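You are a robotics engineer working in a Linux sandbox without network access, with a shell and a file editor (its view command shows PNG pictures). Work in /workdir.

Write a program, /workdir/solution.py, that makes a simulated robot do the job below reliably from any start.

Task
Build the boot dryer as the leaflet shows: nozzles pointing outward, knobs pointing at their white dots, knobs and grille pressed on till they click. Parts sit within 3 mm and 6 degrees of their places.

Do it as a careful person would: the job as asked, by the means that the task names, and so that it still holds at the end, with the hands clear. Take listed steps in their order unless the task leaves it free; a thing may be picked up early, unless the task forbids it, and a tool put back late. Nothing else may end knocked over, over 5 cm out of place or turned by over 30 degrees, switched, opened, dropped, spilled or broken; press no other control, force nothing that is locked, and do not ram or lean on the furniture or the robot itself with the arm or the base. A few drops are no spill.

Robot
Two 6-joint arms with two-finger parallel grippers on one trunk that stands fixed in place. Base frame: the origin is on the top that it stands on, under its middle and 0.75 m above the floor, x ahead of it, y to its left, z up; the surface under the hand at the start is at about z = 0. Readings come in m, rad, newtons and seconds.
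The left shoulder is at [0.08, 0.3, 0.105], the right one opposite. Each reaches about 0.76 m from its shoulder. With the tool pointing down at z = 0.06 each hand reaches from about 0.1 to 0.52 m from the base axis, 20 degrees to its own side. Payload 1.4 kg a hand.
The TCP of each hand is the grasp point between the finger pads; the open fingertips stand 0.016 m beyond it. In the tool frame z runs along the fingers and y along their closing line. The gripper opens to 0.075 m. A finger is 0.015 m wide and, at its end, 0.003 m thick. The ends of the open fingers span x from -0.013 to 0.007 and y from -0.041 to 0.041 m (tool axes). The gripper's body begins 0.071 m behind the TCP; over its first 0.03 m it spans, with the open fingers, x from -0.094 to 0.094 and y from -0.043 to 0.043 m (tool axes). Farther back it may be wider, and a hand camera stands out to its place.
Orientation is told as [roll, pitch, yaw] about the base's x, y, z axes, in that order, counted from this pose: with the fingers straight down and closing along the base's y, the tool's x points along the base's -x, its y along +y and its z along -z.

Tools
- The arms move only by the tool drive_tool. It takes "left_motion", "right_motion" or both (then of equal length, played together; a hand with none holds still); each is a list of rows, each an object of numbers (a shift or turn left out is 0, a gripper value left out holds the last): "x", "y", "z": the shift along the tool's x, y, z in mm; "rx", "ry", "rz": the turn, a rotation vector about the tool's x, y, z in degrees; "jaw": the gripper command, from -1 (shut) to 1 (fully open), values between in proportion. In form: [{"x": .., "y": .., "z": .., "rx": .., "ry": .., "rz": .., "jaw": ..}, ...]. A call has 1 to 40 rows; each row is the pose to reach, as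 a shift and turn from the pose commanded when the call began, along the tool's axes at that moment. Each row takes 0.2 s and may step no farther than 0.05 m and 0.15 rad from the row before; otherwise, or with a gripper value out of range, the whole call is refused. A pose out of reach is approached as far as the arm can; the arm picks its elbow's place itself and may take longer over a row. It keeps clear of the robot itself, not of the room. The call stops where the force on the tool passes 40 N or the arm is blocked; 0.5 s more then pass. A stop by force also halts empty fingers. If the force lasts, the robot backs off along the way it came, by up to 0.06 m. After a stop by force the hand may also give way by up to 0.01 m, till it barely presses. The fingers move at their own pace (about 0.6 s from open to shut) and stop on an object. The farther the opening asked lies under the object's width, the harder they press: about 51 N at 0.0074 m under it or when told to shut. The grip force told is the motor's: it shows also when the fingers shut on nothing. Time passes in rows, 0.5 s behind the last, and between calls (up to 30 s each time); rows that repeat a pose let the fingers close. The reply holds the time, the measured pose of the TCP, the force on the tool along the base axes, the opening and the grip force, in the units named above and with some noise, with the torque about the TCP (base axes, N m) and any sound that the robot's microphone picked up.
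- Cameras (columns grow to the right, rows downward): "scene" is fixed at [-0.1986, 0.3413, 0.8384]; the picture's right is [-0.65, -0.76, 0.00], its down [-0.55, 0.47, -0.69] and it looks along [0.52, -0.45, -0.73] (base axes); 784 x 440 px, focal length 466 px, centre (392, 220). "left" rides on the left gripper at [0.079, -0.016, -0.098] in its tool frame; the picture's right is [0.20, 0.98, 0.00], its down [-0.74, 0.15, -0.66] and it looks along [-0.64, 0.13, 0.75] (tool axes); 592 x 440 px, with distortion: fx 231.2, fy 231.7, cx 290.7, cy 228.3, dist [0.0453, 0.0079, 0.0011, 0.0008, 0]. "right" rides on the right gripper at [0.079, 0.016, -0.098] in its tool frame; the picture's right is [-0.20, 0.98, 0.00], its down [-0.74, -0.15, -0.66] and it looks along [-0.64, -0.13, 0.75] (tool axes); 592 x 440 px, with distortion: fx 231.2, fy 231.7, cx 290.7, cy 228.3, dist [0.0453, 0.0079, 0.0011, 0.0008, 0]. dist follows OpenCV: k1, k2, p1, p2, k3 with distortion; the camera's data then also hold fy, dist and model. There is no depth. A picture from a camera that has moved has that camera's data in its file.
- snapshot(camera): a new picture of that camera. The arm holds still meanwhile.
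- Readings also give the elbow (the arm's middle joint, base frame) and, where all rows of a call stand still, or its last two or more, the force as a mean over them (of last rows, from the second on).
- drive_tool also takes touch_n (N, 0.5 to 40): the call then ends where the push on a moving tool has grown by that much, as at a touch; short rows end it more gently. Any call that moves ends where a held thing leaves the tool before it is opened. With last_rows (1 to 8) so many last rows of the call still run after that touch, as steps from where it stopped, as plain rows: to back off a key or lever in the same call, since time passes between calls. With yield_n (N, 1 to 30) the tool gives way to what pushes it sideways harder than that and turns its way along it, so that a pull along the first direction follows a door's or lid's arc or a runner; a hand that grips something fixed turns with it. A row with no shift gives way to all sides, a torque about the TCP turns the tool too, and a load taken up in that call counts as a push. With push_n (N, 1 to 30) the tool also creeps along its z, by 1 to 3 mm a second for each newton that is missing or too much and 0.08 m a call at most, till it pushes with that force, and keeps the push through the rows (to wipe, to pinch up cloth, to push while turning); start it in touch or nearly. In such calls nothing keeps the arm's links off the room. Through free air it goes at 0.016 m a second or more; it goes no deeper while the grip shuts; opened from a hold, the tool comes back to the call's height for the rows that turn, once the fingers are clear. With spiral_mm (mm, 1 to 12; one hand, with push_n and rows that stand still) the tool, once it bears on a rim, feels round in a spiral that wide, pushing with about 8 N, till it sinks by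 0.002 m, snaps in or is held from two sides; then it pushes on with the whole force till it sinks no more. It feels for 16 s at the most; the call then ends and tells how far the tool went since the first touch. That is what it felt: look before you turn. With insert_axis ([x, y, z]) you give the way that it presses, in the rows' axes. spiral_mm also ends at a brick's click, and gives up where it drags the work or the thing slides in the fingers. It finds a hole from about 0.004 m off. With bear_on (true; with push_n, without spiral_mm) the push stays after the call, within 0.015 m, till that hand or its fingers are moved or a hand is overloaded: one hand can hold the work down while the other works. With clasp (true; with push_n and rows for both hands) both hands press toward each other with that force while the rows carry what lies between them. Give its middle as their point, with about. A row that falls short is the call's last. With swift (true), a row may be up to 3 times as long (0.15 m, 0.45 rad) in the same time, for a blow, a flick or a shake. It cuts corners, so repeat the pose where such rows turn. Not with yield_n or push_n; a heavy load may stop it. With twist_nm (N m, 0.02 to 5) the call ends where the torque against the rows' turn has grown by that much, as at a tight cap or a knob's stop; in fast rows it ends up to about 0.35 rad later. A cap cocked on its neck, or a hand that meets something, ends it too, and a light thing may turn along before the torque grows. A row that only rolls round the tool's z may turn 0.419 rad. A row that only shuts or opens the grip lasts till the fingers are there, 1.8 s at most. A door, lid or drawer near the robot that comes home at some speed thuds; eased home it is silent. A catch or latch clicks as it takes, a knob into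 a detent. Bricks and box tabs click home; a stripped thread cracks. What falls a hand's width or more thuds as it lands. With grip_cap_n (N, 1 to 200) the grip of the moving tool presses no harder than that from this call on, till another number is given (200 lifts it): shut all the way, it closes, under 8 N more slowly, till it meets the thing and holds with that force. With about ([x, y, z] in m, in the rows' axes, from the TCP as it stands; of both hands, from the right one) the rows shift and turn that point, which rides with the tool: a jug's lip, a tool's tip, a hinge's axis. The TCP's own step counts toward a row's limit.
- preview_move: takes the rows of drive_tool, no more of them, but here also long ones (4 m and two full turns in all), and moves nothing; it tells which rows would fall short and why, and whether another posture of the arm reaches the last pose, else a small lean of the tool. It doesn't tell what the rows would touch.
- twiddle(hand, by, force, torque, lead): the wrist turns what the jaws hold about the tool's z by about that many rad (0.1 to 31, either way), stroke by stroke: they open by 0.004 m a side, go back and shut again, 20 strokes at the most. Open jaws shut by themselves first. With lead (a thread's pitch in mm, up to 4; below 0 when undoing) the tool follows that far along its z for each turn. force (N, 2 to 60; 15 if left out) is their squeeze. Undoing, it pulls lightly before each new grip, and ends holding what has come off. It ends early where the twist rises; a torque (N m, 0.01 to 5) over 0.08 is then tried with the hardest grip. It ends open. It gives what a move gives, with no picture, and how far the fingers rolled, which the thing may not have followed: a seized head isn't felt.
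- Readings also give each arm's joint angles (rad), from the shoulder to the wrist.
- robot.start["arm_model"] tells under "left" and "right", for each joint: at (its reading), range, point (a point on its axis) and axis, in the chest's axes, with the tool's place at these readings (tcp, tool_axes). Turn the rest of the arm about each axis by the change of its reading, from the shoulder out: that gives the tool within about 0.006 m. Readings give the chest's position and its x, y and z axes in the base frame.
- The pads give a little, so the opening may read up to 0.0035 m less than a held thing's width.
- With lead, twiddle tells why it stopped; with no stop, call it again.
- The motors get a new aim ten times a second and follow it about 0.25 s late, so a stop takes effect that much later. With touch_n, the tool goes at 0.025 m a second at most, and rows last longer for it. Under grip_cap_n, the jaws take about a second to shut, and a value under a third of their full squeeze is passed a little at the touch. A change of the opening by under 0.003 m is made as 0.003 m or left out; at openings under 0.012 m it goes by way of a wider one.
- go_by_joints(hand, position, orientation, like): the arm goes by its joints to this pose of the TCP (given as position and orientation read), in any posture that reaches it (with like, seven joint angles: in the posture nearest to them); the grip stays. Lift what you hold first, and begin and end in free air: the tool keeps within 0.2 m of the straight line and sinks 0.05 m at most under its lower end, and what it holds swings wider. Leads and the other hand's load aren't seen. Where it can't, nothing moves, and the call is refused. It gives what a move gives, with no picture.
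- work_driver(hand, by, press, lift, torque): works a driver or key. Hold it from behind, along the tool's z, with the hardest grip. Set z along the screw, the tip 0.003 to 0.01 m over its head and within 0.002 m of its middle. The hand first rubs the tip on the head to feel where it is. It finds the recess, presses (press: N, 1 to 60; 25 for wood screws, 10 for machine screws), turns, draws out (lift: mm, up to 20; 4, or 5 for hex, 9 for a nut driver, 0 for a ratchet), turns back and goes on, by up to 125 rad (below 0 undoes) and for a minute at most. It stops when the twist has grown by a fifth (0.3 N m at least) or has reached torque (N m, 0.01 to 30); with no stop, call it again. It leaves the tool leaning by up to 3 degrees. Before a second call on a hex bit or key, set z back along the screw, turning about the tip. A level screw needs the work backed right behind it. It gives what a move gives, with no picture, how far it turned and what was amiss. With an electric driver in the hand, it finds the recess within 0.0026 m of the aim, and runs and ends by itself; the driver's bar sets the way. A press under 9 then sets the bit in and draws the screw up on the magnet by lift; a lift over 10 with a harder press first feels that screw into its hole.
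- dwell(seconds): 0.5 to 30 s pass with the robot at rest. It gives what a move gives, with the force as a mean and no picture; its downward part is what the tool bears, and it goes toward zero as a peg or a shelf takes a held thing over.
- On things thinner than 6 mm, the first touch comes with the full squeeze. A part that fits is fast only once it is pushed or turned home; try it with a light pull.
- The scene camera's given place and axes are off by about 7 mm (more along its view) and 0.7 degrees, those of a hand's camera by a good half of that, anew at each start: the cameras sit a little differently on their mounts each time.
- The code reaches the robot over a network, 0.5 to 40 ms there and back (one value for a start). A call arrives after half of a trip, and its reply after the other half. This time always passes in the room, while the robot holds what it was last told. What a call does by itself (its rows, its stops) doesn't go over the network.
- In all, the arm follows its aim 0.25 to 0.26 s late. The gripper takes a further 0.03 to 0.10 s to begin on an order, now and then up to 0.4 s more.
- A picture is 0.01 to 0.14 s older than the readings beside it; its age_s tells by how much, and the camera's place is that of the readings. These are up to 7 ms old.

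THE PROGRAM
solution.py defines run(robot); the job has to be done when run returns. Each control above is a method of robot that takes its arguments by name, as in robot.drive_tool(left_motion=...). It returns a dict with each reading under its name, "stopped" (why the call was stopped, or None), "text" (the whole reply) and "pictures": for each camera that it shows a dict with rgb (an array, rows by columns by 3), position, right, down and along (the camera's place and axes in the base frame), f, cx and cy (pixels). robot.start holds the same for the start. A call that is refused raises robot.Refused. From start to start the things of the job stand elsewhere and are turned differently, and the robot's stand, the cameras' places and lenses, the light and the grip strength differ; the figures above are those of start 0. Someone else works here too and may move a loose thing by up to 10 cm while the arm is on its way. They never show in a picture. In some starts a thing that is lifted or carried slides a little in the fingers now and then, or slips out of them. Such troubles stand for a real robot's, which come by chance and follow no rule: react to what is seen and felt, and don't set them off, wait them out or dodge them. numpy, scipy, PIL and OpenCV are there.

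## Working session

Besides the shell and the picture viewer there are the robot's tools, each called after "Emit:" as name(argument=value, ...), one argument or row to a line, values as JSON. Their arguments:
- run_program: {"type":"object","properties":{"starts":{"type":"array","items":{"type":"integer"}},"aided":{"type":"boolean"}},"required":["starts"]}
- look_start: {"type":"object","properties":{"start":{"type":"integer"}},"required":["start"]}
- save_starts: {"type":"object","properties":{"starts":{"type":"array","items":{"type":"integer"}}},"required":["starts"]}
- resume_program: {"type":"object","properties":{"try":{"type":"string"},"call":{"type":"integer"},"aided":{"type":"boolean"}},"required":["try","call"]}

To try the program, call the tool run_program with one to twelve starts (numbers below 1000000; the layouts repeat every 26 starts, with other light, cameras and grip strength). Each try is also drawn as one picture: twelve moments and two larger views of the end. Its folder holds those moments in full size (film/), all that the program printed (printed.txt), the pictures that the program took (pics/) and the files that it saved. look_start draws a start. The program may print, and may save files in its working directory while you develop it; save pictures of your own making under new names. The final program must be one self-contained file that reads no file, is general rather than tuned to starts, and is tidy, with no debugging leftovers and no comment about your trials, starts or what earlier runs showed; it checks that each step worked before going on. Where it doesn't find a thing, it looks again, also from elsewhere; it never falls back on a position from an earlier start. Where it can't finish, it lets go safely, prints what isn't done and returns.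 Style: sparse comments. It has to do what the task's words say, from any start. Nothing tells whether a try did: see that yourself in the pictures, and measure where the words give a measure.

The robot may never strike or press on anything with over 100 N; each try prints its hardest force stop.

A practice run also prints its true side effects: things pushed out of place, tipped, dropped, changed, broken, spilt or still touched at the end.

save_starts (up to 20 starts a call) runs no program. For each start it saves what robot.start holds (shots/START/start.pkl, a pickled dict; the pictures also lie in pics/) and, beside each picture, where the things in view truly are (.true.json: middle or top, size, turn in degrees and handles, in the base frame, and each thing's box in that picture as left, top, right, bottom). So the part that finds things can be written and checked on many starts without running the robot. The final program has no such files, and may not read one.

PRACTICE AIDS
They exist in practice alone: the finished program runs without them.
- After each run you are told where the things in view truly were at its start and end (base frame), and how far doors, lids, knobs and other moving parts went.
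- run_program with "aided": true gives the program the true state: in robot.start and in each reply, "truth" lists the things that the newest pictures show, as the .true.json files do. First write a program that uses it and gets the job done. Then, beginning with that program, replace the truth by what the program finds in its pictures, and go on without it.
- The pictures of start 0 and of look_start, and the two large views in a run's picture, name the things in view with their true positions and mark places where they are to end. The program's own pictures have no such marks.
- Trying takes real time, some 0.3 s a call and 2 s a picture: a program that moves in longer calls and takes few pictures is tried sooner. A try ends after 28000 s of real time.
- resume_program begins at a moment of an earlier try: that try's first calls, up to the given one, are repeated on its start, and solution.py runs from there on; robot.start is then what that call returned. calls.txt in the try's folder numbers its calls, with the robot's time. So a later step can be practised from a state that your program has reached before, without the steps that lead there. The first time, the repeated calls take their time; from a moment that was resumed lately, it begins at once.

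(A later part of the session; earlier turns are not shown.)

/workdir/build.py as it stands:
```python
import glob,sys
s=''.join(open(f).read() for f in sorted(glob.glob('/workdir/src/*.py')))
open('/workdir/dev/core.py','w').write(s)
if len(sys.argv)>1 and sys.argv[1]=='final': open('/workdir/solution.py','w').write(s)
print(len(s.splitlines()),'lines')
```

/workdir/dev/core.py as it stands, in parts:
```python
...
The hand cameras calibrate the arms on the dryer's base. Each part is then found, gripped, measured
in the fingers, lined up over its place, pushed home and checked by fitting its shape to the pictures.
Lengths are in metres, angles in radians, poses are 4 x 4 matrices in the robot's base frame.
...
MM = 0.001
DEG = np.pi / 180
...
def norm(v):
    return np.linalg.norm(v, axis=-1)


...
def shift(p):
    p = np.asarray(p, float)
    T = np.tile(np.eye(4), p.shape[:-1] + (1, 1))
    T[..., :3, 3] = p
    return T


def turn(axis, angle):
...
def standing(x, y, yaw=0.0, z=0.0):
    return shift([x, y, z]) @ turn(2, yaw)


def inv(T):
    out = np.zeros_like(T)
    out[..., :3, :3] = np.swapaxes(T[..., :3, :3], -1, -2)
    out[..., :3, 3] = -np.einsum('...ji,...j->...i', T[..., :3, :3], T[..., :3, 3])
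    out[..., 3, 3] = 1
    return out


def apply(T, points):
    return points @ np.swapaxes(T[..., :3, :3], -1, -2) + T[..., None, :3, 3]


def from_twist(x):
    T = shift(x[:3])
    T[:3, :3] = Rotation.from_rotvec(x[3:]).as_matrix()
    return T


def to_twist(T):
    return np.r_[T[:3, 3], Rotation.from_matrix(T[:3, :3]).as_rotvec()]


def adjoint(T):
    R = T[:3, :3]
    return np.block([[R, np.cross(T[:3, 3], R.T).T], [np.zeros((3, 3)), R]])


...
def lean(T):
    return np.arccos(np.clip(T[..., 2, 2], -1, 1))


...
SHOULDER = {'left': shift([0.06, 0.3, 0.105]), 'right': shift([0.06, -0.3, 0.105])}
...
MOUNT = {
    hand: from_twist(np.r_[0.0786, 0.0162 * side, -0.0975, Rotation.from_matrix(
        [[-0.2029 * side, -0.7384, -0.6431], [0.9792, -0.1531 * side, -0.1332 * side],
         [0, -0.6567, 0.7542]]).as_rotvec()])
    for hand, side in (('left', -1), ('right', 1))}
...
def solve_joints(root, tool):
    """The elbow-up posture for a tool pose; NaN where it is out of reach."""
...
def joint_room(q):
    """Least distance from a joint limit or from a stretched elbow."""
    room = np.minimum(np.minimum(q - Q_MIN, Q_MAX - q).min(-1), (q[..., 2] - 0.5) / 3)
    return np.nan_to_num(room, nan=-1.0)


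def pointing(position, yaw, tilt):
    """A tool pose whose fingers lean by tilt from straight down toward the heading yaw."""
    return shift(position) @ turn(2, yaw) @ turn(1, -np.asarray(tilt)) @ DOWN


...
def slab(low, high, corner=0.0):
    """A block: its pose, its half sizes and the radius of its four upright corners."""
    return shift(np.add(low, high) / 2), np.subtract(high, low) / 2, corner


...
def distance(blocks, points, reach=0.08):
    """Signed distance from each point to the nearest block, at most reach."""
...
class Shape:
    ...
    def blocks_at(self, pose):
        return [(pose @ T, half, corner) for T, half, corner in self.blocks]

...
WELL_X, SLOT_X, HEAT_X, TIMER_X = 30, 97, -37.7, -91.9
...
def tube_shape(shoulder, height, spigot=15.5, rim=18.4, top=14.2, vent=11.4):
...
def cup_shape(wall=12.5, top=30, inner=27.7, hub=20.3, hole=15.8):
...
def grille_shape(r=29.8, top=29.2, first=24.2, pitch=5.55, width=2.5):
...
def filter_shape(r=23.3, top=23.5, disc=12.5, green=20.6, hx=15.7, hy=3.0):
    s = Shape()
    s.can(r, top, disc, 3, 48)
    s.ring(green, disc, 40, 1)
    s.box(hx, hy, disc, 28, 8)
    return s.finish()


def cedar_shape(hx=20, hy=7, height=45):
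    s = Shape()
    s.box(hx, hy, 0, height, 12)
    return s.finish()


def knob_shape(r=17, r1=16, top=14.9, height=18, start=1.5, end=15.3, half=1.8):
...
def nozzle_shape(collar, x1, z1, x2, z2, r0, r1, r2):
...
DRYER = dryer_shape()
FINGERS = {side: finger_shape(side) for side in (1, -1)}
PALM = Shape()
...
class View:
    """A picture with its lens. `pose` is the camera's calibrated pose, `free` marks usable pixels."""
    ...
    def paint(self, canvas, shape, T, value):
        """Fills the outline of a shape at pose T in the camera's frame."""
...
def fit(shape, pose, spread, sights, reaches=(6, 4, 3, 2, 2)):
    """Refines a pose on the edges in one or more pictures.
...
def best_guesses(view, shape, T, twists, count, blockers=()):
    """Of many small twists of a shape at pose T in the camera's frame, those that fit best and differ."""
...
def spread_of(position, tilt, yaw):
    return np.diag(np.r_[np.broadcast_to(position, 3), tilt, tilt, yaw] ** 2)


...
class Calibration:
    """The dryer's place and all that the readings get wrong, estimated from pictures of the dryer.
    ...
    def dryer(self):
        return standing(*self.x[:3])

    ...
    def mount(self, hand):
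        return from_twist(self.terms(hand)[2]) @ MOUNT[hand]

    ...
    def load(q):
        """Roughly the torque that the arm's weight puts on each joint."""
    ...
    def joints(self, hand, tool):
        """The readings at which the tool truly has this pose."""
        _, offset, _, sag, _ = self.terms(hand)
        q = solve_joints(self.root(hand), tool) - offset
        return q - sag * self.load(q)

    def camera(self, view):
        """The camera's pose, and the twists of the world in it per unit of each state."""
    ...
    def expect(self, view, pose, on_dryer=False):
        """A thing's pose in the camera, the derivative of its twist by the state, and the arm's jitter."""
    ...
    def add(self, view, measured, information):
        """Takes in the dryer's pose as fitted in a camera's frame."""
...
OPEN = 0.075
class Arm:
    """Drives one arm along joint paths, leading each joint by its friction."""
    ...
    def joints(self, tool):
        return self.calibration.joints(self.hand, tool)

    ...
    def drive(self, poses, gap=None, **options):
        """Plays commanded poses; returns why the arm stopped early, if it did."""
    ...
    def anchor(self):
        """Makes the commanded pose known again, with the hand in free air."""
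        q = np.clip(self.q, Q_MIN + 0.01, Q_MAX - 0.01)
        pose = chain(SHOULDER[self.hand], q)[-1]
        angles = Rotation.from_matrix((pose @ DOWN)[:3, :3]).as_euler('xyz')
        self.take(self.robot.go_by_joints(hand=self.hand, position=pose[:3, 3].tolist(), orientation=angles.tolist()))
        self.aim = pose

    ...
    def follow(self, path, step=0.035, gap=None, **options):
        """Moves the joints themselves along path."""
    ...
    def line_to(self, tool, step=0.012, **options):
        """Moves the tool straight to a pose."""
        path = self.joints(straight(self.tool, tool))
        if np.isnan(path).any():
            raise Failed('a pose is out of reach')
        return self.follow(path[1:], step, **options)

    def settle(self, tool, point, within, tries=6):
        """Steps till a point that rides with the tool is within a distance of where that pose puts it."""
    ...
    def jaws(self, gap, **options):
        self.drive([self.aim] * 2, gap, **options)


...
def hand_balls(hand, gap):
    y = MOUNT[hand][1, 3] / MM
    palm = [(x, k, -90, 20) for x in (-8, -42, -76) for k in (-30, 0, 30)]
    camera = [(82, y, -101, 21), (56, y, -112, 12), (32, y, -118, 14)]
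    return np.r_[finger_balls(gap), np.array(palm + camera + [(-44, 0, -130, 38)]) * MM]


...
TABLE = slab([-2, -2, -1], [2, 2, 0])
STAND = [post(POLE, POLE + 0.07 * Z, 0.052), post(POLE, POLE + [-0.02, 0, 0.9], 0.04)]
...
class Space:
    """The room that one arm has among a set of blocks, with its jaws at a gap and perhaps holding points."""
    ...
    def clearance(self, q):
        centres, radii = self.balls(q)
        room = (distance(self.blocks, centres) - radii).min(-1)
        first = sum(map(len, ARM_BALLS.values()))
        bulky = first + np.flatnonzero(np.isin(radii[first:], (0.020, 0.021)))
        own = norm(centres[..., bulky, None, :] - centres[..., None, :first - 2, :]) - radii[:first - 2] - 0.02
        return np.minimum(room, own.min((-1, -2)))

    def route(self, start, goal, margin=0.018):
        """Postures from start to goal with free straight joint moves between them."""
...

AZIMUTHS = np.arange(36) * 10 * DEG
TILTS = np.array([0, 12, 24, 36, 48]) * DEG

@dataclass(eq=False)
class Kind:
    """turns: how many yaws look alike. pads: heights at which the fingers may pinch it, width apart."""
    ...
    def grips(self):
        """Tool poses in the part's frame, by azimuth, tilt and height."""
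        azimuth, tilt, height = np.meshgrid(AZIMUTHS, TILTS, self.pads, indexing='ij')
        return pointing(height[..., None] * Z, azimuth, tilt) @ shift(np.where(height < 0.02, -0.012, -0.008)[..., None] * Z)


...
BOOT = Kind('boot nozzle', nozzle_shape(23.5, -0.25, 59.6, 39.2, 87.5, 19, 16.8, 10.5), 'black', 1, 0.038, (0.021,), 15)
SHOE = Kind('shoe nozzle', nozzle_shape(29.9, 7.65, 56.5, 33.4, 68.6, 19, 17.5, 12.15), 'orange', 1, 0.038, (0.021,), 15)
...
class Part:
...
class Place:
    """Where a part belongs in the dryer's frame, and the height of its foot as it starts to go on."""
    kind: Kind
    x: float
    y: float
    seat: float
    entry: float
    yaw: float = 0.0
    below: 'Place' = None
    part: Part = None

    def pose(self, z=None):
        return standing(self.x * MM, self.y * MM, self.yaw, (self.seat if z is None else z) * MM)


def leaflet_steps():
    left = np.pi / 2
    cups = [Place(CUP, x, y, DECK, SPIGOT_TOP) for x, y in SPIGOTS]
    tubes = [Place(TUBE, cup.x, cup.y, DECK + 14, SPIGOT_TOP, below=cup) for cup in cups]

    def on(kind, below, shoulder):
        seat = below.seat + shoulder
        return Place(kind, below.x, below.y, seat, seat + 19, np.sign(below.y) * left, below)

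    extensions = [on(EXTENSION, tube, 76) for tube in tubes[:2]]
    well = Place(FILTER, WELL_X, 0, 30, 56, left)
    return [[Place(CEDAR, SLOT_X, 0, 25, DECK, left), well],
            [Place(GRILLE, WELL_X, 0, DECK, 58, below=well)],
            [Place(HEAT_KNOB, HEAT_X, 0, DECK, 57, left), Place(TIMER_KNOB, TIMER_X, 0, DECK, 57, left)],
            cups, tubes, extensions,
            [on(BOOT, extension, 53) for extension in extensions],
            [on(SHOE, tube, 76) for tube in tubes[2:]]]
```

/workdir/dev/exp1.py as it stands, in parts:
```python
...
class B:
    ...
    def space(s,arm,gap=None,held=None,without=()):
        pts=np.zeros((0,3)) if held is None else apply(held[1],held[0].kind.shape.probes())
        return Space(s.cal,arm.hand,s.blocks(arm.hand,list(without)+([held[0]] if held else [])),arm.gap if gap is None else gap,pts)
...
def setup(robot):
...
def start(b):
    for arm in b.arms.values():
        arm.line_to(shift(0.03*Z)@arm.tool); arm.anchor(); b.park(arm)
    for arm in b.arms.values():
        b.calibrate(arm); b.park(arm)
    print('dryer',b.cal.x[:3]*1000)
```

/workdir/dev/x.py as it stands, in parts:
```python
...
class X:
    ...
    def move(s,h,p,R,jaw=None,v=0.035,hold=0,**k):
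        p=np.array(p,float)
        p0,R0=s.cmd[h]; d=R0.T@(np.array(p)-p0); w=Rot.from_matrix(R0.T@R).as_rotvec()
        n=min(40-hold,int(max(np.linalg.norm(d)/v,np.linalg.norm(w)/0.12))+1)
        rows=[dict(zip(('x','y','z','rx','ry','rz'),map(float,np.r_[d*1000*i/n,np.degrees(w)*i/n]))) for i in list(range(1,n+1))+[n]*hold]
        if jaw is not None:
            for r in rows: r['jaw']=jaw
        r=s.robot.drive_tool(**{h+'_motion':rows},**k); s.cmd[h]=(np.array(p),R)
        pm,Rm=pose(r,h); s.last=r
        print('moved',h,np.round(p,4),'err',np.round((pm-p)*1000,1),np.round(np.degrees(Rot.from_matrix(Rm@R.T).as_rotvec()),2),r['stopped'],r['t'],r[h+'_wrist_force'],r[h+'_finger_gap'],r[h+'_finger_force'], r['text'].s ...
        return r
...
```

```bash
cd /workdir/dev && cat > t3.py <<'EOF'
from exp1 import *
st=pickle.load(open('/workdir/shots/1/start.pkl','rb'))
class R: start=st
b=setup(R)
for a in b.arms.values(): a.q=np.array([0,-0.7,1.75,1.15,0,0])
arm=b.arms['right']; part=b.parts[4]; kind=part.kind; G=kind.grips(); place=leaflet_steps()[0][0]
for az in (0,18):
  for nm,T in (('pick',part.pose@G[az,:,0]),('put',b.cal.dryer@place.pose()@G[az,:,0])):
    q=arm.joints(T); print(nm,az); print((q/DEG).round()); sp=b.space(arm,kind.opening,without=[part]); print((sp.clearance(q)*1000))
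for kind in (BOOT,SHOE):
    G=kind.grips(); bl=hand_balls('left',kind.width)
    print(((distance(kind.shape.blocks,apply(G,bl[:,:3]))-bl[:,3]).min(-1)*1000)[:19,:,0].T)
EOF
python3 t3.py
```

```text
pick 0
[[ 66. -30. 145.  65.   0.  90.]
 [ 81. -27. 143.  68.  12. 106.]
 [ 95. -20. 139.  73.  21. 121.]
 [105. -10. 136.  79.  27. 135.]
 [113.   2. 132.  85.  31. 148.]]
[ 22.3  22.1  22.1  17.  -14.6]
put 0
[[ 42.  nan  nan  nan  nan -48.]
 [ 39.  50.  45.  78.  -9. -51.]
 [ 35.  40.  64.  62. -20. -53.]
 [ 31.  33.  78.  49. -30. -54.]
 [ 28.  28.  90.  35. -41. -53.]]
[nan 2.4 1.9 1.6 1.8]
pick 18
[[  99.  -22.  141.   61.    0.  -57.]
 [  87.  -29.  143.   61.  -11.  -69.]
 [  72.  -30.  145.   63.  -24.  -84.]
 [  57.  -26.  145.   68.  -35. -101.]
 [  44.  -16.  144.   74.  -44. -121.]]
[21.3 21.5 21.8 22.1 21.8]
put 18
[[ 34.  43.  59.  79.   0. 123.]
 [ 38.  55.  35.  97.  10. 128.]
 [ 41.  nan  nan  nan  nan 133.]
 [ 44.  nan  nan  nan  nan 140.]
 [ 47.  nan  nan  nan  nan 147.]]
[3.2 2.4 nan nan nan]
[[  0.1   0.1  -3.1  -7.9 -11.6 -12.4 -11.4 -13.5 -17.7 -17.9 -16.1 -11.7  -7.2  -5.9  -2.6  -1.8  -0.4   0.1   0.1]
 [  0.2   0.2  -3.4  -5.2 -10.4 -15.8 -20.1 -17.8 -13.  -12.  -16.  -17.7 -15.2 -12.7  -7.4  -5.2  -1.6  -0.2   0.2]
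 [  0.1  -0.2  -3.6  -7.9  -8.8 -10.8 -10.7 -15.7 -20.6 -19.4 -14.3 -13.2 -12.6 -11.7 -11.4 -11.2  -4.7  -2.7  -3.1]
 [  0.   -0.1  -1.6  -5.   -6.1 -10.4 -14.  -14.3 -13.9 -13.6 -18.9 -21.1 -16.3 -11.  -10.3  -9.8  -3.8  -0.2   0. ]
 [  0.   -0.1  -0.5  -2.1  -3.6  -5.1  -6.  -10.1 -13.1 -13.5 -13.4 -12.3 -16.  -16.6 -12.7  -7.6  -5.4   0.    0. ]]
[[  0.1  -0.8  -4.1  -6.1 -10.  -12.5 -12.3 -11.8 -10.8 -11.2 -11.2 -10.4  -9.1  -7.4  -4.1  -2.2  -0.9  -0.4   0.1]
 [  0.2  -0.4  -4.9  -6.4  -8.1 -12.4 -14.5 -14.7 -14.1 -11.1 -11.6 -11.7 -11.1 -11.2  -8.3  -5.   -1.9  -0.4   0.2]
 [  0.1  -0.3  -3.1  -8.5  -7.7  -7.5 -10.6 -12.9 -13.6 -13.6 -12.8 -10.1 -10.9  -9.8  -8.1  -8.9  -3.4  -0.2   0.1]
 [  0.   -0.8  -1.7  -4.4  -7.4  -9.5  -9.5  -9.2 -11.2 -13.4 -13.9 -13.7 -12.8  -9.   -7.2  -5.3  -5.1  -0.2   0. ]
 [  0.   -0.5  -1.3  -2.   -4.   -6.9  -9.9  -8.7 -10.8 -10.3 -11.1 -14.7 -14.7 -13.5  -9.5  -5.9  -3.9  -0.4   0. ]]
```

```bash
cd /workdir && python3 - <<'EOF'
p='src/60_parts.py'; s=open(p).read()
a=s.index('AZIMUTHS ='); b=s.index('@dataclass(eq=False)\nclass Part')
s=s[:a]+'''AZIMUTHS, TILTS = np.meshgrid(np.arange(36) * 10 * DEG, np.arange(-14, 16) * 12 * DEG, indexing='ij')


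class Hold:
    """The grips, by azimuth and tilt, that pinch a part across a width at a height (mm) on its axis.

    With facing, the fingers have to meet two flat faces, which takes that azimuth or its opposite.
    """

    def __init__(self, shape, width, height, facing=None):
        self.width, self.point = width * MM, height * MM * Z
        self.opening = min(OPEN, self.width + 0.026)
        self.pad = (0.012 if height < 20 else 0.008) * Z
        self.grips = pointing(np.tile(self.point, AZIMUTHS.shape + (1,)), AZIMUTHS, TILTS) @ shift(-self.pad)
        balls = hand_balls('left', self.width)
        self.allowed = (distance(shape.blocks, apply(self.grips, balls[:, :3])) - balls[:, 3]).min(-1) > -0.002
        if facing is not None:
            self.allowed &= np.abs(np.sin(AZIMUTHS - facing * DEG)) < 0.01


class Kind:
    """turns tells how many yaws of the part look alike; push is the force that sends it home."""

    def __init__(self, name, shape, colour, turns, push, *holds):
        self.name, self.shape, self.colour, self.turns, self.push = name, shape, colour, turns, push
        self.holds = [Hold(shape, *hold) for hold in holds]


CEDAR = Kind('cedar block', cedar_shape(), 'brown', 2, 6, (14, 38, 0), (40, 38, 90))
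FILTER = Kind('filter', filter_shape(), 'green', 2, 6, (6, 19.9, 0))
GRILLE = Kind('grille', grille_shape(), 'white', 36, 25, (59.6, 12))
HEAT_KNOB = Kind('heat knob', knob_shape(14, 13.3, 12.4, 18, 1.5, 12.5), 'red', 1, 25, (28, 10))
TIMER_KNOB = Kind('timer knob', knob_shape(), 'black', 1, 25, (34, 10))
CUP = Kind('drip cup', cup_shape(), 'blue', 36, 5, (60, 8))
TUBE = Kind('air tube', tube_shape(76, 95), 'white', 36, 15, (38, 50))
EXTENSION = Kind('extension', tube_shape(53, 72), 'blue', 36, 15, (38, 32))
BOOT = Kind('boot nozzle', nozzle_shape(23.5, -0.25, 59.6, 39.2, 87.5, 19, 16.8, 10.5), 'black', 1, 15, (38, 22))
SHOE = Kind('shoe nozzle', nozzle_shape(29.9, 7.65, 56.5, 33.4, 68.6, 19, 17.5, 12.15), 'orange', 1, 15, (38, 22))


'''+s[b:]
open(p,'w').write(s)
EOF
cat > src/65_scene.py <<'EOF'


# ---------------------------------------------------------------- planning

PARKED = np.array([0, -0.7, 1.75, 1.15, 0, 0])
LOOK_HEIGHT = 0.13


def backed_off(tools, rise):
    """Tool poses drawn back by a height, half way between straight up and along the fingers."""
    away = Z - tools[..., :3, 2]
    return shift(away / np.maximum(away[..., 2:], 0.5) * np.asarray(rise)[..., None]) @ tools


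def overlook(tools):
    return backed_off(tools, np.maximum(LOOK_HEIGHT - tools[..., 2, 3], 0.055))


def raised(tools, rise):
    return shift(rise * Z) @ tools


@dataclass
class Move:
    """One carry of a part: the arm, its grip and the pose to bring the part to."""
    score: float
    part: Part
    hand: str
    hold: Hold
    grip: np.ndarray
    target: np.ndarray
    place: Place = None


class Planner:
    """Knows what stands where, and chooses grips that have room both at the start and at the goal."""

    def __init__(self, calibration, arms):
        self.calibration, self.arms = calibration, arms
        self.parts, self.room = [], []
        self.rng = np.random.default_rng(0)

    def blocks(self, hand, without=(), other_parked=False):
        other = next(arm for arm in self.arms.values() if arm.hand != hand)
        centres, radii = Space(self.calibration, other.hand, [], OPEN).balls(PARKED if other_parked else other.q)
        blocks = [slab(centre - r, centre + r, r) for centre, r in zip(centres, radii) if r > 0.01]
        for part in self.parts:
            blocks += part.kind.shape.blocks_at(part.pose) if part not in without else []
        return blocks + STAND + self.room + DRYER.blocks_at(self.calibration.dryer) + [TABLE]

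    def space(self, hand, gap, part=None, held=None):
        """The free space of a hand that holds part at pose held in the tool frame, or nothing."""
        probes = np.zeros((0, 3)) if held is None else apply(held, part.kind.shape.probes())
        return Space(self.calibration, hand, self.blocks(hand, [part]), gap, probes)

    def rate(self, hand, gap, blocks, stages, wanted):
        """The least room, among blocks and to the joints' limits, over the stages of each wanted tool path."""
        space = Space(self.calibration, hand, blocks, gap)
        q = [self.calibration.joints(hand, tools[wanted]) for tools in stages]
        room = np.min([(joint_room(stage) - 0.035) / 8 for stage in q], 0)
        for stage in q:
            room[room > 0] = np.minimum(room[room > 0], space.clearance(stage[room > 0]))
        score = np.full(wanted.shape, -1.0)
        score[wanted] = room
        return score

    def rate_on_table(self, hand, part, hold, tools, wanted):
        blocks = self.blocks(hand, [part], True)[:-1] + [slab([-2, -2, -1], [2, 2, -0.012])]
        low = apply(tools, hand_balls(hand, hold.opening)[:, :3])[..., 2] - hand_balls(hand, hold.opening)[:, 3]
        wanted = wanted & (low.min(-1) > 0.001) & (tools[..., 2, 2] < -0.4)
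        stages = [tools, backed_off(tools, 0.025), backed_off(tools, 0.05), overlook(tools), raised(tools, 0.04)]
        return self.rate(hand, hold.opening, blocks, stages, wanted)

    def rate_at_place(self, hand, part, hold, place):
        """Scores of the grips at a place, each for the best of the part's equal yaws, and those yaws."""
        tools = self.calibration.dryer @ place.pose() @ hold.grips
        depth = (place.entry - place.seat) * MM
        blocks = self.blocks(hand, [part, place.below and place.below.part], True)
        blocks = [(raised(T, -0.012), half, corner) if k in place.sunk else (T, half, corner)
                  for k, (T, half, corner) in enumerate(blocks, -len(blocks))]
        stages = [tools, raised(tools, depth), raised(tools, depth + 0.02), backed_off(tools, 0.025),
                  backed_off(tools, 0.05)]
        score = self.rate(hand, min(OPEN, hold.width + 0.014), blocks, stages, hold.allowed & (TILTS > -0.3))
        steps = np.arange(0, 36, 36 // part.kind.turns)
        rolled = np.array([np.roll(score, -k, 0) for k in steps])
        return rolled.max(0), steps[rolled.argmax(0)] * 10 * DEG

    @staticmethod
    def merit(take, give):
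        """Favours room at both ends and upright fingers."""
        least = np.minimum(take, give)
        merit = least.clip(None, 0.015) + 0.2 * (take + give) - 0.008 * np.abs(TILTS - 12 * DEG)
        return np.where(least > 0.002, merit + 0.05, -1)

    def direct(self, part, place):
        """The best move of a part straight to its place, or None."""
        moves = []
        for hand, hold in itertools.product(self.arms, part.kind.holds):
            take = self.rate_on_table(hand, part, hold, part.pose @ hold.grips, hold.allowed)
            if take.max() > 0:
                give, yaws = self.rate_at_place(hand, part, hold, place)
                merit = self.merit(take, give)
                k = np.unravel_index(merit.argmax(), merit.shape)
                target = place.pose() @ turn(2, yaws[k])
                moves.append(Move(merit[k], part, hand, hold, hold.grips[k], target, place))
        return max((move for move in moves if move.score > 0), key=lambda move: move.score, default=None)

    def free_spots(self, part, count):
        """Upright poses on the table with room all round."""
        spots = self.rng.uniform([0, -0.7, 0.012], [0.55, 0.7, 0.012], (4000, 3))
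        room = distance(self.blocks('left', [part], True)[:-1], spots, 0.1)
        low, high = part.kind.shape.corners.min(0), part.kind.shape.corners.max(0)
        spots = spots[room > np.abs([low, high])[:, :2].max() + 0.025][:count]
        return shift(spots * [1, 1, 0]) @ turn(2, self.rng.uniform(-np.pi, np.pi, len(spots)))

    def relay(self, part, places):
        """The best move of a part to a free spot from which it can go straight to one of the places."""
        spots = self.free_spots(part, 500)

        def from_spots(hand, hold, score):
            """For each spot the best of some grips that have this score elsewhere, and its merit."""
            merit = self.merit(score, score).ravel()
            good = np.flatnonzero(merit > 0)
            if not len(good):
                return np.full(len(spots), -1.0), spots
            good = good[np.argsort(-merit[good] + self.rng.uniform(0, 0.01, len(good)))[:12]]
            grips = hold.grips.reshape(-1, 4, 4)[good]
            there = self.rate_on_table(hand, part, hold, spots[:, None] @ grips, np.ones((len(spots), len(good)), bool))
            both = np.minimum(there, score.ravel()[good]) + 0.1 * there
            return both.max(1), grips[both.argmax(1)]

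        options = list(itertools.product(self.arms, part.kind.holds))
        onward = np.max([from_spots(hand, hold, np.max([self.rate_at_place(hand, part, hold, place)[0]
                                                        for place in places], 0))[0] for hand, hold in options], 0)
        spots, onward = spots[onward > 0.005], onward[onward > 0.005]
        moves = []
        for hand, hold in options if len(spots) else ():
            take = self.rate_on_table(hand, part, hold, part.pose @ hold.grips, hold.allowed)
            score, grips = from_spots(hand, hold, take)
            way = norm(spots[:, :3, 3] - part.pose[:3, 3])
            score = np.where(score > 0.002, np.minimum(score, onward) + 0.3 * (score + onward) + 0.01 * (1.5 - way), -1)
            k = score.argmax()
            moves.append(Move(score[k], part, hand, hold, grips[k], spots[k]))
        return max((move for move in moves if move.score > 0), key=lambda move: move.score, default=None)
EOF
python3 - <<'EOF'
p='/workdir/src/60_parts.py'; s=open(p).read()
s=s.replace("    part: Part = None\n","    part: Part = None\n    sunk = (-7, -6)\n")
s=s.replace("well = Place(FILTER, WELL_X, 0, 30, 56, left)","well = Place(FILTER, WELL_X, 0, 38, 56, left)")
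open(p,'w').write(s)
EOF
cat > dev/exp1.py <<'EOF'
import sys; sys.path.insert(0,'/workdir/dev')
from core import *
import pickle,time
np.set_printoptions(precision=1,suppress=True,linewidth=160)
LOG=[]
def mm(T): return (to_twist(T)/np.repeat([MM,DEG],3)).round(1)
class B:
    def __init__(s,robot):
        s.robot=robot; s.cal=Calibration(); s.arms={h:Arm(robot,h,s.cal) for h in SHOULDER}; s.P=Planner(s.cal,s.arms); s.parts=s.P.parts; s.rng=np.random.default_rng(0)
    def go(s,arm,q,part=None,H=None,gap=None):
        for v in s.P.space(arm.hand,arm.gap if gap is None else gap,part,H).route(arm.q,q):
            st=arm.follow([v],gap=gap)
            if st: print('STOP',st); arm.anchor()
    def look(s,arm,tag='',extra=None):
        r=s.robot.snapshot(camera=arm.hand); v=View(arm.hand,r['pictures'][arm.hand])
        v.q=solve_joints(SHOULDER[arm.hand],v.read@inv(MOUNT[arm.hand])); v.way=arm.way.copy(); v.gap=arm.gap
        c=np.zeros_like(v.free); T=inv(s.cal.mount(v.camera)); v.paint(c,PALM,T,1)
        for k in (1,-1): v.paint(c,FINGERS[k],T@shift([0,k*v.gap/2,0]),1)
        g=3 if len(s.cal.samples)>5 else 8
        v.free=1-cv2.dilate(c,np.ones((2*g+1,)*2,np.uint8)); v.pose=s.cal.camera(v)[0]
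        LOG.append(dict(tag=tag,hand=arm.hand,pic=r['pictures'][arm.hand],q=v.q,way=v.way,gap=v.gap,pose=v.pose,mount=s.cal.mount(arm.hand),extra=extra,dryer=s.cal.dryer,truth=r.get('truth')))
        return v
    def blockers(s,v,held=None,without=None):
        out=[(p.kind.shape,inv(v.pose)@p.pose) for p in s.parts if p is not without and not(held and p is held[0])]
        if held: out.append((held[0].kind.shape,inv(s.cal.mount(v.camera))@held[1]))
        return out
    def sight(s,v,held=None,quiet=False):
        cal=s.cal; T,J,jit=cal.expect(v,cal.dryer,True); S=J@cal.cov@J.T+jit
        bl=s.blockers(v,held) if len(cal.samples)>3 else ()
        tw=s.rng.multivariate_normal(np.zeros(6),S*1.5,6000); tw[0]=0
        wide=S[0,0]>0.003**2
        gs=best_guesses(v,DRYER,T,tw,6,bl) if wide else tw[:1]
        f=max([fit(DRYER,T@from_twist(g),S*4,[(v,np.eye(4),bl)],(10,8,6,4,3,2,2) if wide else (5,3,2,2)) for g in gs],key=lambda f:f.hits)
        print('  dryer',v.camera,mm(inv(T)@f.pose),round(f.share,2),f.count)
        if f.share>0.38 and f.count>100: cal.add(v,f.pose,f.information)
        v.pose=cal.camera(v)[0]; LOG[-1]['pose']=v.pose
        return f
    def calibrate(s,arm):
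        cal=s.cal; rng=s.rng; n=1500
        p=cal.dryer[:3,3]+rng.uniform([-0.2,-0.25,0.135],[0.06,0.25,0.26],(n,3))
        yaw=np.arctan2(*(cal.dryer[:3,3]+[0.08,0,0]-p)[:,1::-1].T)+rng.uniform(-0.6,0.6,n)
        tools=pointing(p,yaw,rng.uniform(0,40*DEG,n)); q=arm.joints(tools)
        cam=inv(tools@MOUNT[arm.hand])@cal.dryer@shift(0.05*Z); c=cam[:,:3,3]
        ok=(joint_room(q)>0.06)&(np.abs(c[:,0]/c[:,2])<0.5)&(c[:,1]/c[:,2]<0)&(c[:,1]/c[:,2]>-0.55)
        q=q[ok]; q=q[s.P.space(arm.hand,OPEN).clearance(q)>0.026][:150]; print('cands',len(q))
        for k in range(9):
            gain=[]
            for c in q:
                v=type('V',(),dict(camera=arm.hand,q=c,way=0))
                T,J,jit=cal.expect(v,cal.dryer,True); gain.append(np.linalg.slogdet(J@cal.cov@J.T+jit)[1] if k else -norm(T[:2,3]-[0,-0.05]))
            i=np.argmax(gain); s.go(arm,q[i]); print('  miss',(arm.q-q[i])*1000); q=np.delete(q,i,0)
            s.sight(s.look(arm,'cal'))
    def park(s,arm):
        if np.abs(arm.q-PARKED).max()>0.05: s.go(arm,PARKED)
    def held_fit(s,v,part,H,tag,sd=(2.5,1.2,2.5,1,4,1)):
        A=adjoint(inv(H)); S=A@np.diag((np.array(sd)*np.repeat([MM,DEG],3))**2)@A.T
        S+=spread_of(0.0,0,3*DEG)
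        f=fit(part.kind.shape,H,S,[(v,inv(s.cal.mount(v.camera)),())],(8,6,4,3,2,2))
        print('  held',tag,'change',mm(inv(H)@f.pose),round(f.share,2),f.count)
        LOG[-1].update(kind=part.kind.name,T=inv(s.cal.mount(v.camera))@f.pose,held=True)
        return f.pose
    def refit(s,v,part,spread,held=None,reaches=(8,6,4,3,2,2),yaws=(0,)):
        bl=s.blockers(v,held,part)+([] if part.place else [(DRYER,inv(v.pose)@s.cal.dryer)])
        f=max([fit(part.kind.shape,part.pose@turn(2,a),spread,[(v,inv(v.pose),bl)],reaches) for a in yaws],key=lambda f:f.hits)
        print('  refit',part.kind.name,mm(inv(part.pose)@f.pose),round(f.share,2),f.count); 
        if not held: LOG[-1].update(kind=part.kind.name,T=inv(v.pose)@f.pose,held=False)
        return f.pose
    def pick(s,m):
        arm=s.arms[m.hand]; part=m.part; kind=part.kind
        for a in s.arms.values():
            if a is not arm: s.park(a)
        s.go(arm,arm.joints(overlook(part.pose@m.grip)),gap=m.hold.opening)
        for k in range(2):
            v=s.look(arm,'pre'); part.pose=s.refit(v,part,spread_of([0.005,0.005,0.0015],0.003,0.15),yaws=(0,) if kind.turns==36 or k else np.arange(-3,4)*0.15)
            T=part.pose@m.grip; arm.line_to(backed_off(T,(0.035,0)[k]))
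        print('  settle',arm.settle(T,0.01*Z,0.001)*1000)
        H=inv(arm.tool)@part.pose
        arm.jaws(0); print('  closed',arm.gap,arm.reply[arm.hand+'_finger_force'],arm.force, 'moved',mm(inv(T)@arm.tool))
        H[1,3]-=apply(H,m.hold.point[None])[0,1]
        arm.line_to(raised(arm.tool,0.04))
        print('  lifted',arm.gap,arm.force)
        return s.held_fit(s.look(arm,'lift'),part,H,'lift')
    def say(s,arm,tag,H):
        P=inv(s.cal.dryer)@arm.tool@H
        print('  ',tag,mm(P),'F',arm.force,'gap',arm.gap,'t',arm.reply['t'],'|',arm.reply['stopped'],'|',arm.reply['text'].split('t: ')[0].strip(),'| read-aim',mm(inv(arm.aim)@arm.read)[:3])
    def hover(s,m,H):
        arm=s.arms[m.hand]; part=m.part; place=m.place
        def tool(z): return s.cal.dryer@raised(m.target,(z-place.seat)*MM)@inv(H)
        s.go(arm,arm.joints(tool(place.entry+20)),part,H)
        arm.line_to(tool(place.entry+8)); arm.settle(tool(place.entry+8),H[:3,3],0.0015)
        v=s.look(arm,'hover'); H=s.held_fit(v,part,H,'hover'); s.sight(v,(part,H))
        print('  settle',arm.settle(tool(place.entry+3),H[:3,3],0.0007)*1000)
        s.say(arm,'hover',H)
        return H,tool
    def release(s,m,H):
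        arm=s.arms[m.hand]; part=m.part; place=m.place
        part.pose=arm.tool@H
        if place: part.place=place; place.part=part
        arm.jaws(min(OPEN,m.hold.width+0.014)); s.say(arm,'opened',H)
        arm.line_to(backed_off(arm.tool,0.05))
        v=s.look(arm,'after')
        if place: s.sight(v)
        part.pose=s.refit(v,part,spread_of([0.002,0.002,0.004],0.02,0.05))
        if place: print('  RESULT',part.kind.name,mm(inv(s.cal.dryer@m.target)@part.pose))
    def set_down(s,m,H):
        arm=s.arms[m.hand]; T=m.target@inv(H)
        s.go(arm,arm.joints(raised(T,0.04)),m.part,H); arm.line_to(raised(T,0.005)); arm.settle(raised(T,0.0),H[:3,3],0.001); s.say(arm,'down',H)
        s.release(m,H)
    def choose(s,place):
        ps=[p for p in s.parts if p.kind is place.kind and not p.place]
        ms=[m for m in (s.P.direct(p,place) for p in ps) if m]
        if not ms: ms=[m for m in (s.P.relay(p,[place]) for p in ps) if m]
        m=max(ms,key=lambda m:m.score-0.02*norm(m.part.pose[:2,3]-(s.cal.dryer@place.pose())[:2,3]))
        print('MOVE',place.kind.name,place.x,place.y,m.hand,'direct' if m.place else 'relay',round(m.score,3),'w',m.hold.width,'from',m.part.pose[:2,3]*1000,'to',m.target[:2,3]*1000,'tilt',round(180-lean(m.grip)/DEG))
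        return m
def setup(robot):
    b=B(robot); D=standing(0.334,-0.008)
    b.cal.x[:3]=[0.337,-0.005,0.01]; b.cal.cov[:3,:3]=np.diag([0.008,0.008,0.02])**2; b.cal.prior=(b.cal.x.copy(),b.cal.cov.copy())
    L=standing(0.51,0.06)@turn(1,28*DEG)
    b.P.room=[slab([-1,-1,0],[1,-0.62,1]),slab([0.7,-1,0],[1,1,1]),slab([-1,0.62,0],[1,1,0.3]),(L@shift([0.005,0,0.15]),np.array([0.01,0.21,0.15]),0)]
    for k,x,y,a in [(FILTER,.262,.3,-107),(GRILLE,.244,.196,0),(TIMER_KNOB,.305,-.189,-90),(HEAT_KNOB,.42,-.235,90),(CEDAR,.075,-.157,-24),(CUP,.163,.492,0),(CUP,.026,.157,0),(CUP,.52,-.288,0),(CUP,.404,-.522,0),
        (TUBE,.205,.376,0),(TUBE,.53,.368,0),(TUBE,.115,-.4,0),(TUBE,.458,-.37,0),(EXTENSION,.362,.404,0),(EXTENSION,.38,-.344,0),(SHOE,.401,.206,-50),(SHOE,.333,-.247,6),(BOOT,.444,.342,144),(BOOT,.314,-.377,-93)]:
        b.parts.append(Part(k,standing(x,y,a*DEG)@shift([{SHOE:-0.0105,BOOT:-0.014}.get(k,0),0,0])))
    return b
def start(b):
    for arm in b.arms.values():
        arm.follow([arm.q-[0,0.1,0,0.1,0,0]]); arm.anchor(); b.park(arm)
    for arm in b.arms.values():
        b.calibrate(arm); b.park(arm)
    print('dryer',b.cal.x[:3]*1000)
EOF
python3 build.py; cd dev; cat > t2.py <<'EOF'
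from exp1 import *
st=pickle.load(open('/workdir/shots/1/start.pkl','rb'))
class R: start=st
b=setup(R)
for a in b.arms.values(): a.q=PARKED
for step in leaflet_steps():
    for place in step:
        t0=time.time()
        m=b.choose(place)
        if not m.place: m.part.pose=m.target; m=b.choose(place)
        p=m.part; p.place=place; place.part=p; p.pose=b.cal.dryer@m.target; print('   ',round(time.time()-t0,1))
EOF
python3 t2.py 2>&1
```

```text
1134 lines
MOVE cedar block 97 0 left direct 0.07 w 0.04 from [  75. -157.] to [97.  0.] tilt 24
    0.1
MOVE filter 30 0 left direct 0.065 w 0.006 from [262. 300.] to [30.  0.] tilt 12
    0.0
MOVE grille 30 0 left direct 0.072 w 0.0596 from [244. 196.] to [30.  0.] tilt 12
    0.3
MOVE heat knob -37.7 0 right direct 0.072 w 0.028 from [ 420. -235.] to [-37.7   0. ] tilt 12
    0.2
MOVE timer knob -91.9 0 right direct 0.061 w 0.034 from [ 305. -189.] to [-91.9   0. ] tilt 0
    0.2
MOVE drip cup 68.2 85.2 left direct 0.071 w 0.06 from [ 26. 157.] to [68.2 85.2] tilt 12
    0.6
MOVE drip cup 68.2 -85.2 right direct 0.068 w 0.06 from [ 520. -288.] to [ 68.2 -85.2] tilt 24
    0.5
MOVE drip cup -68 85.2 left direct 0.071 w 0.06 from [163. 492.] to [-68.   85.2] tilt 12
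    0.4
MOVE drip cup -68 -85.2 right direct 0.071 w 0.06 from [ 404. -522.] to [-68.  -85.2] tilt 12
    0.2
MOVE air tube 68.2 85.2 left direct 0.073 w 0.038 from [530. 368.] to [68.2 85.2] tilt 24
    0.7
MOVE air tube 68.2 -85.2 right direct 0.074 w 0.038 from [ 458. -370.] to [ 68.2 -85.2] tilt 24
    0.5
MOVE air tube -68 85.2 left direct 0.075 w 0.038 from [205. 376.] to [-68.   85.2] tilt 12
    0.4
MOVE air tube -68 -85.2 right direct 0.067 w 0.038 from [ 115. -400.] to [-68.  -85.2] tilt 12
    0.1
MOVE extension 68.2 85.2 left direct 0.073 w 0.038 from [362. 404.] to [68.2 85.2] tilt 36
    0.3
MOVE extension 68.2 -85.2 right direct 0.072 w 0.038 from [ 380. -344.] to [ 68.2 -85.2] tilt 24
    0.2
MOVE boot nozzle 68.2 85.2 left direct 0.069 w 0.038 from [455.3 333.8] to [68.2 85.2] tilt 48
    0.2
MOVE boot nozzle 68.2 -85.2 right relay 0.043 w 0.038 from [ 314.7 -363. ] to [ 306.7 -404.5] tilt 12
MOVE boot nozzle 68.2 -85.2 right direct 0.066 w 0.038 from [ 306.7 -404.5] to [ 68.2 -85.2] tilt 48
    0.7
MOVE shoe nozzle -68 85.2 right direct 0.072 w 0.038 from [ 322.6 -248.1] to [-68.   85.2] tilt 36
    0.2
MOVE shoe nozzle -68 -85.2 left direct 0.072 w 0.038 from [394.3 214. ] to [-68.  -85.2] tilt 36
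    0.1
```

```bash
cd /workdir && cat > solution.py <<'EOF'
import sys; sys.path.insert(0,'/workdir/dev')
from exp1 import *
import traceback
def run(robot):
    b=setup(robot)
    try:
        start(b)
        for step in leaflet_steps():
            for place in step:
                m=b.choose(place)
                if not m.place:
                    b.set_down(m,b.pick(m)); m=b.choose(place)
                arm=b.arms[m.hand]; H=b.pick(m); H,tool=b.hover(m,H)
                arm.line_to(tool(place.seat-4),0.004,touch_n=6); b.say(arm,'touch',H)
                down=(arm.aim[:3,:3].T@-Z).tolist()
                arm.drive([arm.aim]*3,push_n=place.kind.push,spiral_mm=4,insert_axis=down); b.say(arm,'push',H)
                arm.aim=arm.read; arm.drive([arm.aim]*2); b.say(arm,'still',H)
                H=b.held_fit(b.look(arm,'pushed'),m.part,H,'pushed')
                b.release(m,H); arm.anchor()
    except Exception: traceback.print_exc(file=sys.stdout)
    pickle.dump(LOG,open('log.pkl','wb'))
EOF
```

```text
(no output)
```

Emit:
run_program(
  starts=[1],
  aided=true,
)

```text
start 1: the program ran to its end; ended at 1284 s after 703 calls; force stops 0; side effects: bd nozzle0 is still touched; picture: runs/008_start1/film.png
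truly, at the start (base frame, m): boot dryer base middle [0.334, -0.008, 0.042], turned -90.0 degrees; cedar scent block middle [0.075, -0.157, 0.023], turned -24.0 degrees; drip cup middle [0.163, 0.492, 0.007], turned -160.0 degrees; long air tube middle [0.205, 0.376, 0.048], turned 133.0 degrees; shoe nozzle middle [0.401, 0.206, 0.04], turned -50.0 degrees; drip cup middle [0.52, -0.288, 0.007], turned 162.0 degrees; long air tube middle [0.115, -0.4, 0.048], turned 87.0 degrees; shoe nozzle middle [0.333, -0.247, 0.04], turned 6.0 degrees; drip cup middle [0.026, 0.157, 0.007], turned 143.0 degrees; long air tube middle [0.53, 0.368, 0.048], turned -32.0 degrees; short extension tube middle [0.362, 0.404, 0.036], turned -73.0 degrees; boot nozzle middle [0.444, 0.342, 0.048], turned 144.0 degrees; drip cup middle [0.404, -0.522, 0.007], turned -23.0 degrees; long air tube middle [0.458, -0.37, 0.048], turned -91.0 degrees; short extension tube middle [0.38, -0.344, 0.036], turned 168.0 degrees; boot nozzle middle [0.314, -0.377, 0.048], turned -93.0 degrees
truly, at the end (base frame, m): boot dryer base middle [0.334, -0.008, 0.042], turned -90.0 degrees; cedar scent block middle [0.075, -0.157, 0.023], turned -24.0 degrees; drip cup middle [0.265, 0.077, 0.057], turned -122.0 degrees; long air tube middle [0.265, 0.077, 0.112], turned -6.0 degrees; shoe nozzle middle [0.403, 0.206, 0.083], turned -48.0 degrees; drip cup middle [0.402, -0.092, 0.057], turned -34.0 degrees; long air tube middle [0.267, -0.093, 0.112], turned -131.0 degrees; shoe nozzle middle [0.386, -0.209, 0.017], turned -47.0 degrees; drip cup middle [0.401, 0.078, 0.057], turned -175.0 degrees; long air tube middle [0.402, 0.078, 0.111], turned -92.0 degrees; short extension tube middle [0.401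, 0.078, 0.175], turned -141.0 degrees; boot nozzle middle [0.398, 0.092, 0.238], turned 104.0 degrees; drip cup middle [0.266, -0.093, 0.057], turned 144.0 degrees; long air tube middle [0.402, -0.092, 0.111], turned -13.0 degrees; short extension tube middle [0.402, -0.092, 0.175], turned -174.0 degrees; boot nozzle middle [0.4, -0.106, 0.238], turned -101.0 degrees
.   85.2] tilt 36
  refit shoe nozzle [-1.7 -2.3 -0.1  0.  -0.  -6. ] 0.08 75
  refit shoe nozzle [ 0.5  0.6 -0.1 -0.   0.   1.4] 0.05 74
  settle [-0.6  0.2 -0.4]
  closed 0.0 41.9 [0.6 0.2 0.7] moved [-1.4 -0.3  0.2  0.1 -0.2  0.4]
  lifted 0.0 [-1.   0.3 -1.7]
  held lift change [-0.6  1.3 -0.8  0.5  0.7  0. ] 0.09 40
  held hover change [-0.4  0.6 -0.5 -0.1 -0.   0.4] 0.21 41
  dryer right [-0.3 -0.1 -0.4 -0.   0.1  0. ] 0.57 42
  settle [-0.1  0.1  0.8]
   hover [-67.9  85.1 161.    0.    0.1  89.9] F [-0.4  1.2  1.8] gap 0.0 t 1252.8 | None |  | read-aim [ 0.5  1.1 -1.5]
   touch [-65.3  88.9 145.5   0.5  -2.   89.9] F [0.6 1.8 3.9] gap 0.0 t 1255.8 | None |  | read-aim [-5.3 -0.4 -1.1]
   push [-47.4 118.1 130.7   3.7 -14.7  89.4] F [-0.4 -0.7 -1.5] gap 0.0 t 1261.9 | stopped in row 3 (right hand): it sank and bears again, or is held from two sides; the commanded pose is now the measured one |  | read-aim [-0.  0.  0.]
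   still [-47.4 118.2 130.9   3.7 -14.7  89.4] F [-1.3 -0.3 -0.7] gap 0.0 t 1262.8 | None |  | read-aim [-0.2  0.  -0.1]
  held pushed change [ 0.9  0.5  0.9 -0.1 -0.3  0. ] 0.23 40
   opened [-48.6 118.  131.2   3.9 -14.7  89.5] F [-0.7 -0.9 -0.6] gap 0.0518 t 1264.1 | None |  | read-aim [ 1.   0.3 -0.4]
  dryer right [-0.6 -0.6 -0.7 -0.1  0.1 -0. ] 0.63 20
  refit shoe nozzle [-0.2 -0.7 -0.8  0.2 -0.  -0.2] 0.19 54
  RESULT shoe nozzle [ 33.7 -20.8  -8.6  -6.9 -12.1  -0.2]
MOVE shoe nozzle -68 -85.2 left direct 0.072 w 0.038 from [394.3 214. ] to [-68.  -85.2] tilt 36
  refit shoe nozzle [-2.9 -0.1 -0.6 -0.  -0.   0.3] 0.67 75
  refit shoe nozzle [-0.3 -0.   0.1 -0.  -0.  -0.6] 0.63 74
  settle [0.6 0.5 0.2]
  closed 0.037 54.6 [-1.1  0.9  0.3] moved [-0.7 -0.2  0.   0.  -0.2  0.2]
  lifted 0.037 [-1.1 -0.6 -2.5]
  held lift change [-0.6 -0.6  2.1 -0.9  0.2  2.3] 0.53 39
Traceback (most recent call last):
  File "solution.py", line 13, in run
    arm=b.arms[m.hand]; H=b.pick(m); H,tool=b.hover(m,H)
                                            ~~~~~~~^^^^^
  File "/workdir/dev/exp1.py", line 89, in hover
    s.go(arm,arm.joints(tool(place.entry+20)),part,H)
    ~~~~^^^^^^^^^^^^^^^^^^^^^^^^^^^^^^^^^^^^^^^^^^^^^
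  File "/workdir/dev/exp1.py", line 11, in go
    for v in s.P.space(arm.hand,arm.gap if gap is None else gap,part,H).route(arm.q,q):
             ~~~~~~~~~~~~~~~~~~~~~~~~~~~~~~~~~~~~~~~~~~~~~~~~~~~~~~~~~~~~~~~~^^^^^^^^^
  File "/workdir/dev/core.py", line 905, in route
    raise Failed('no free path')
core.Failed: no free path
```

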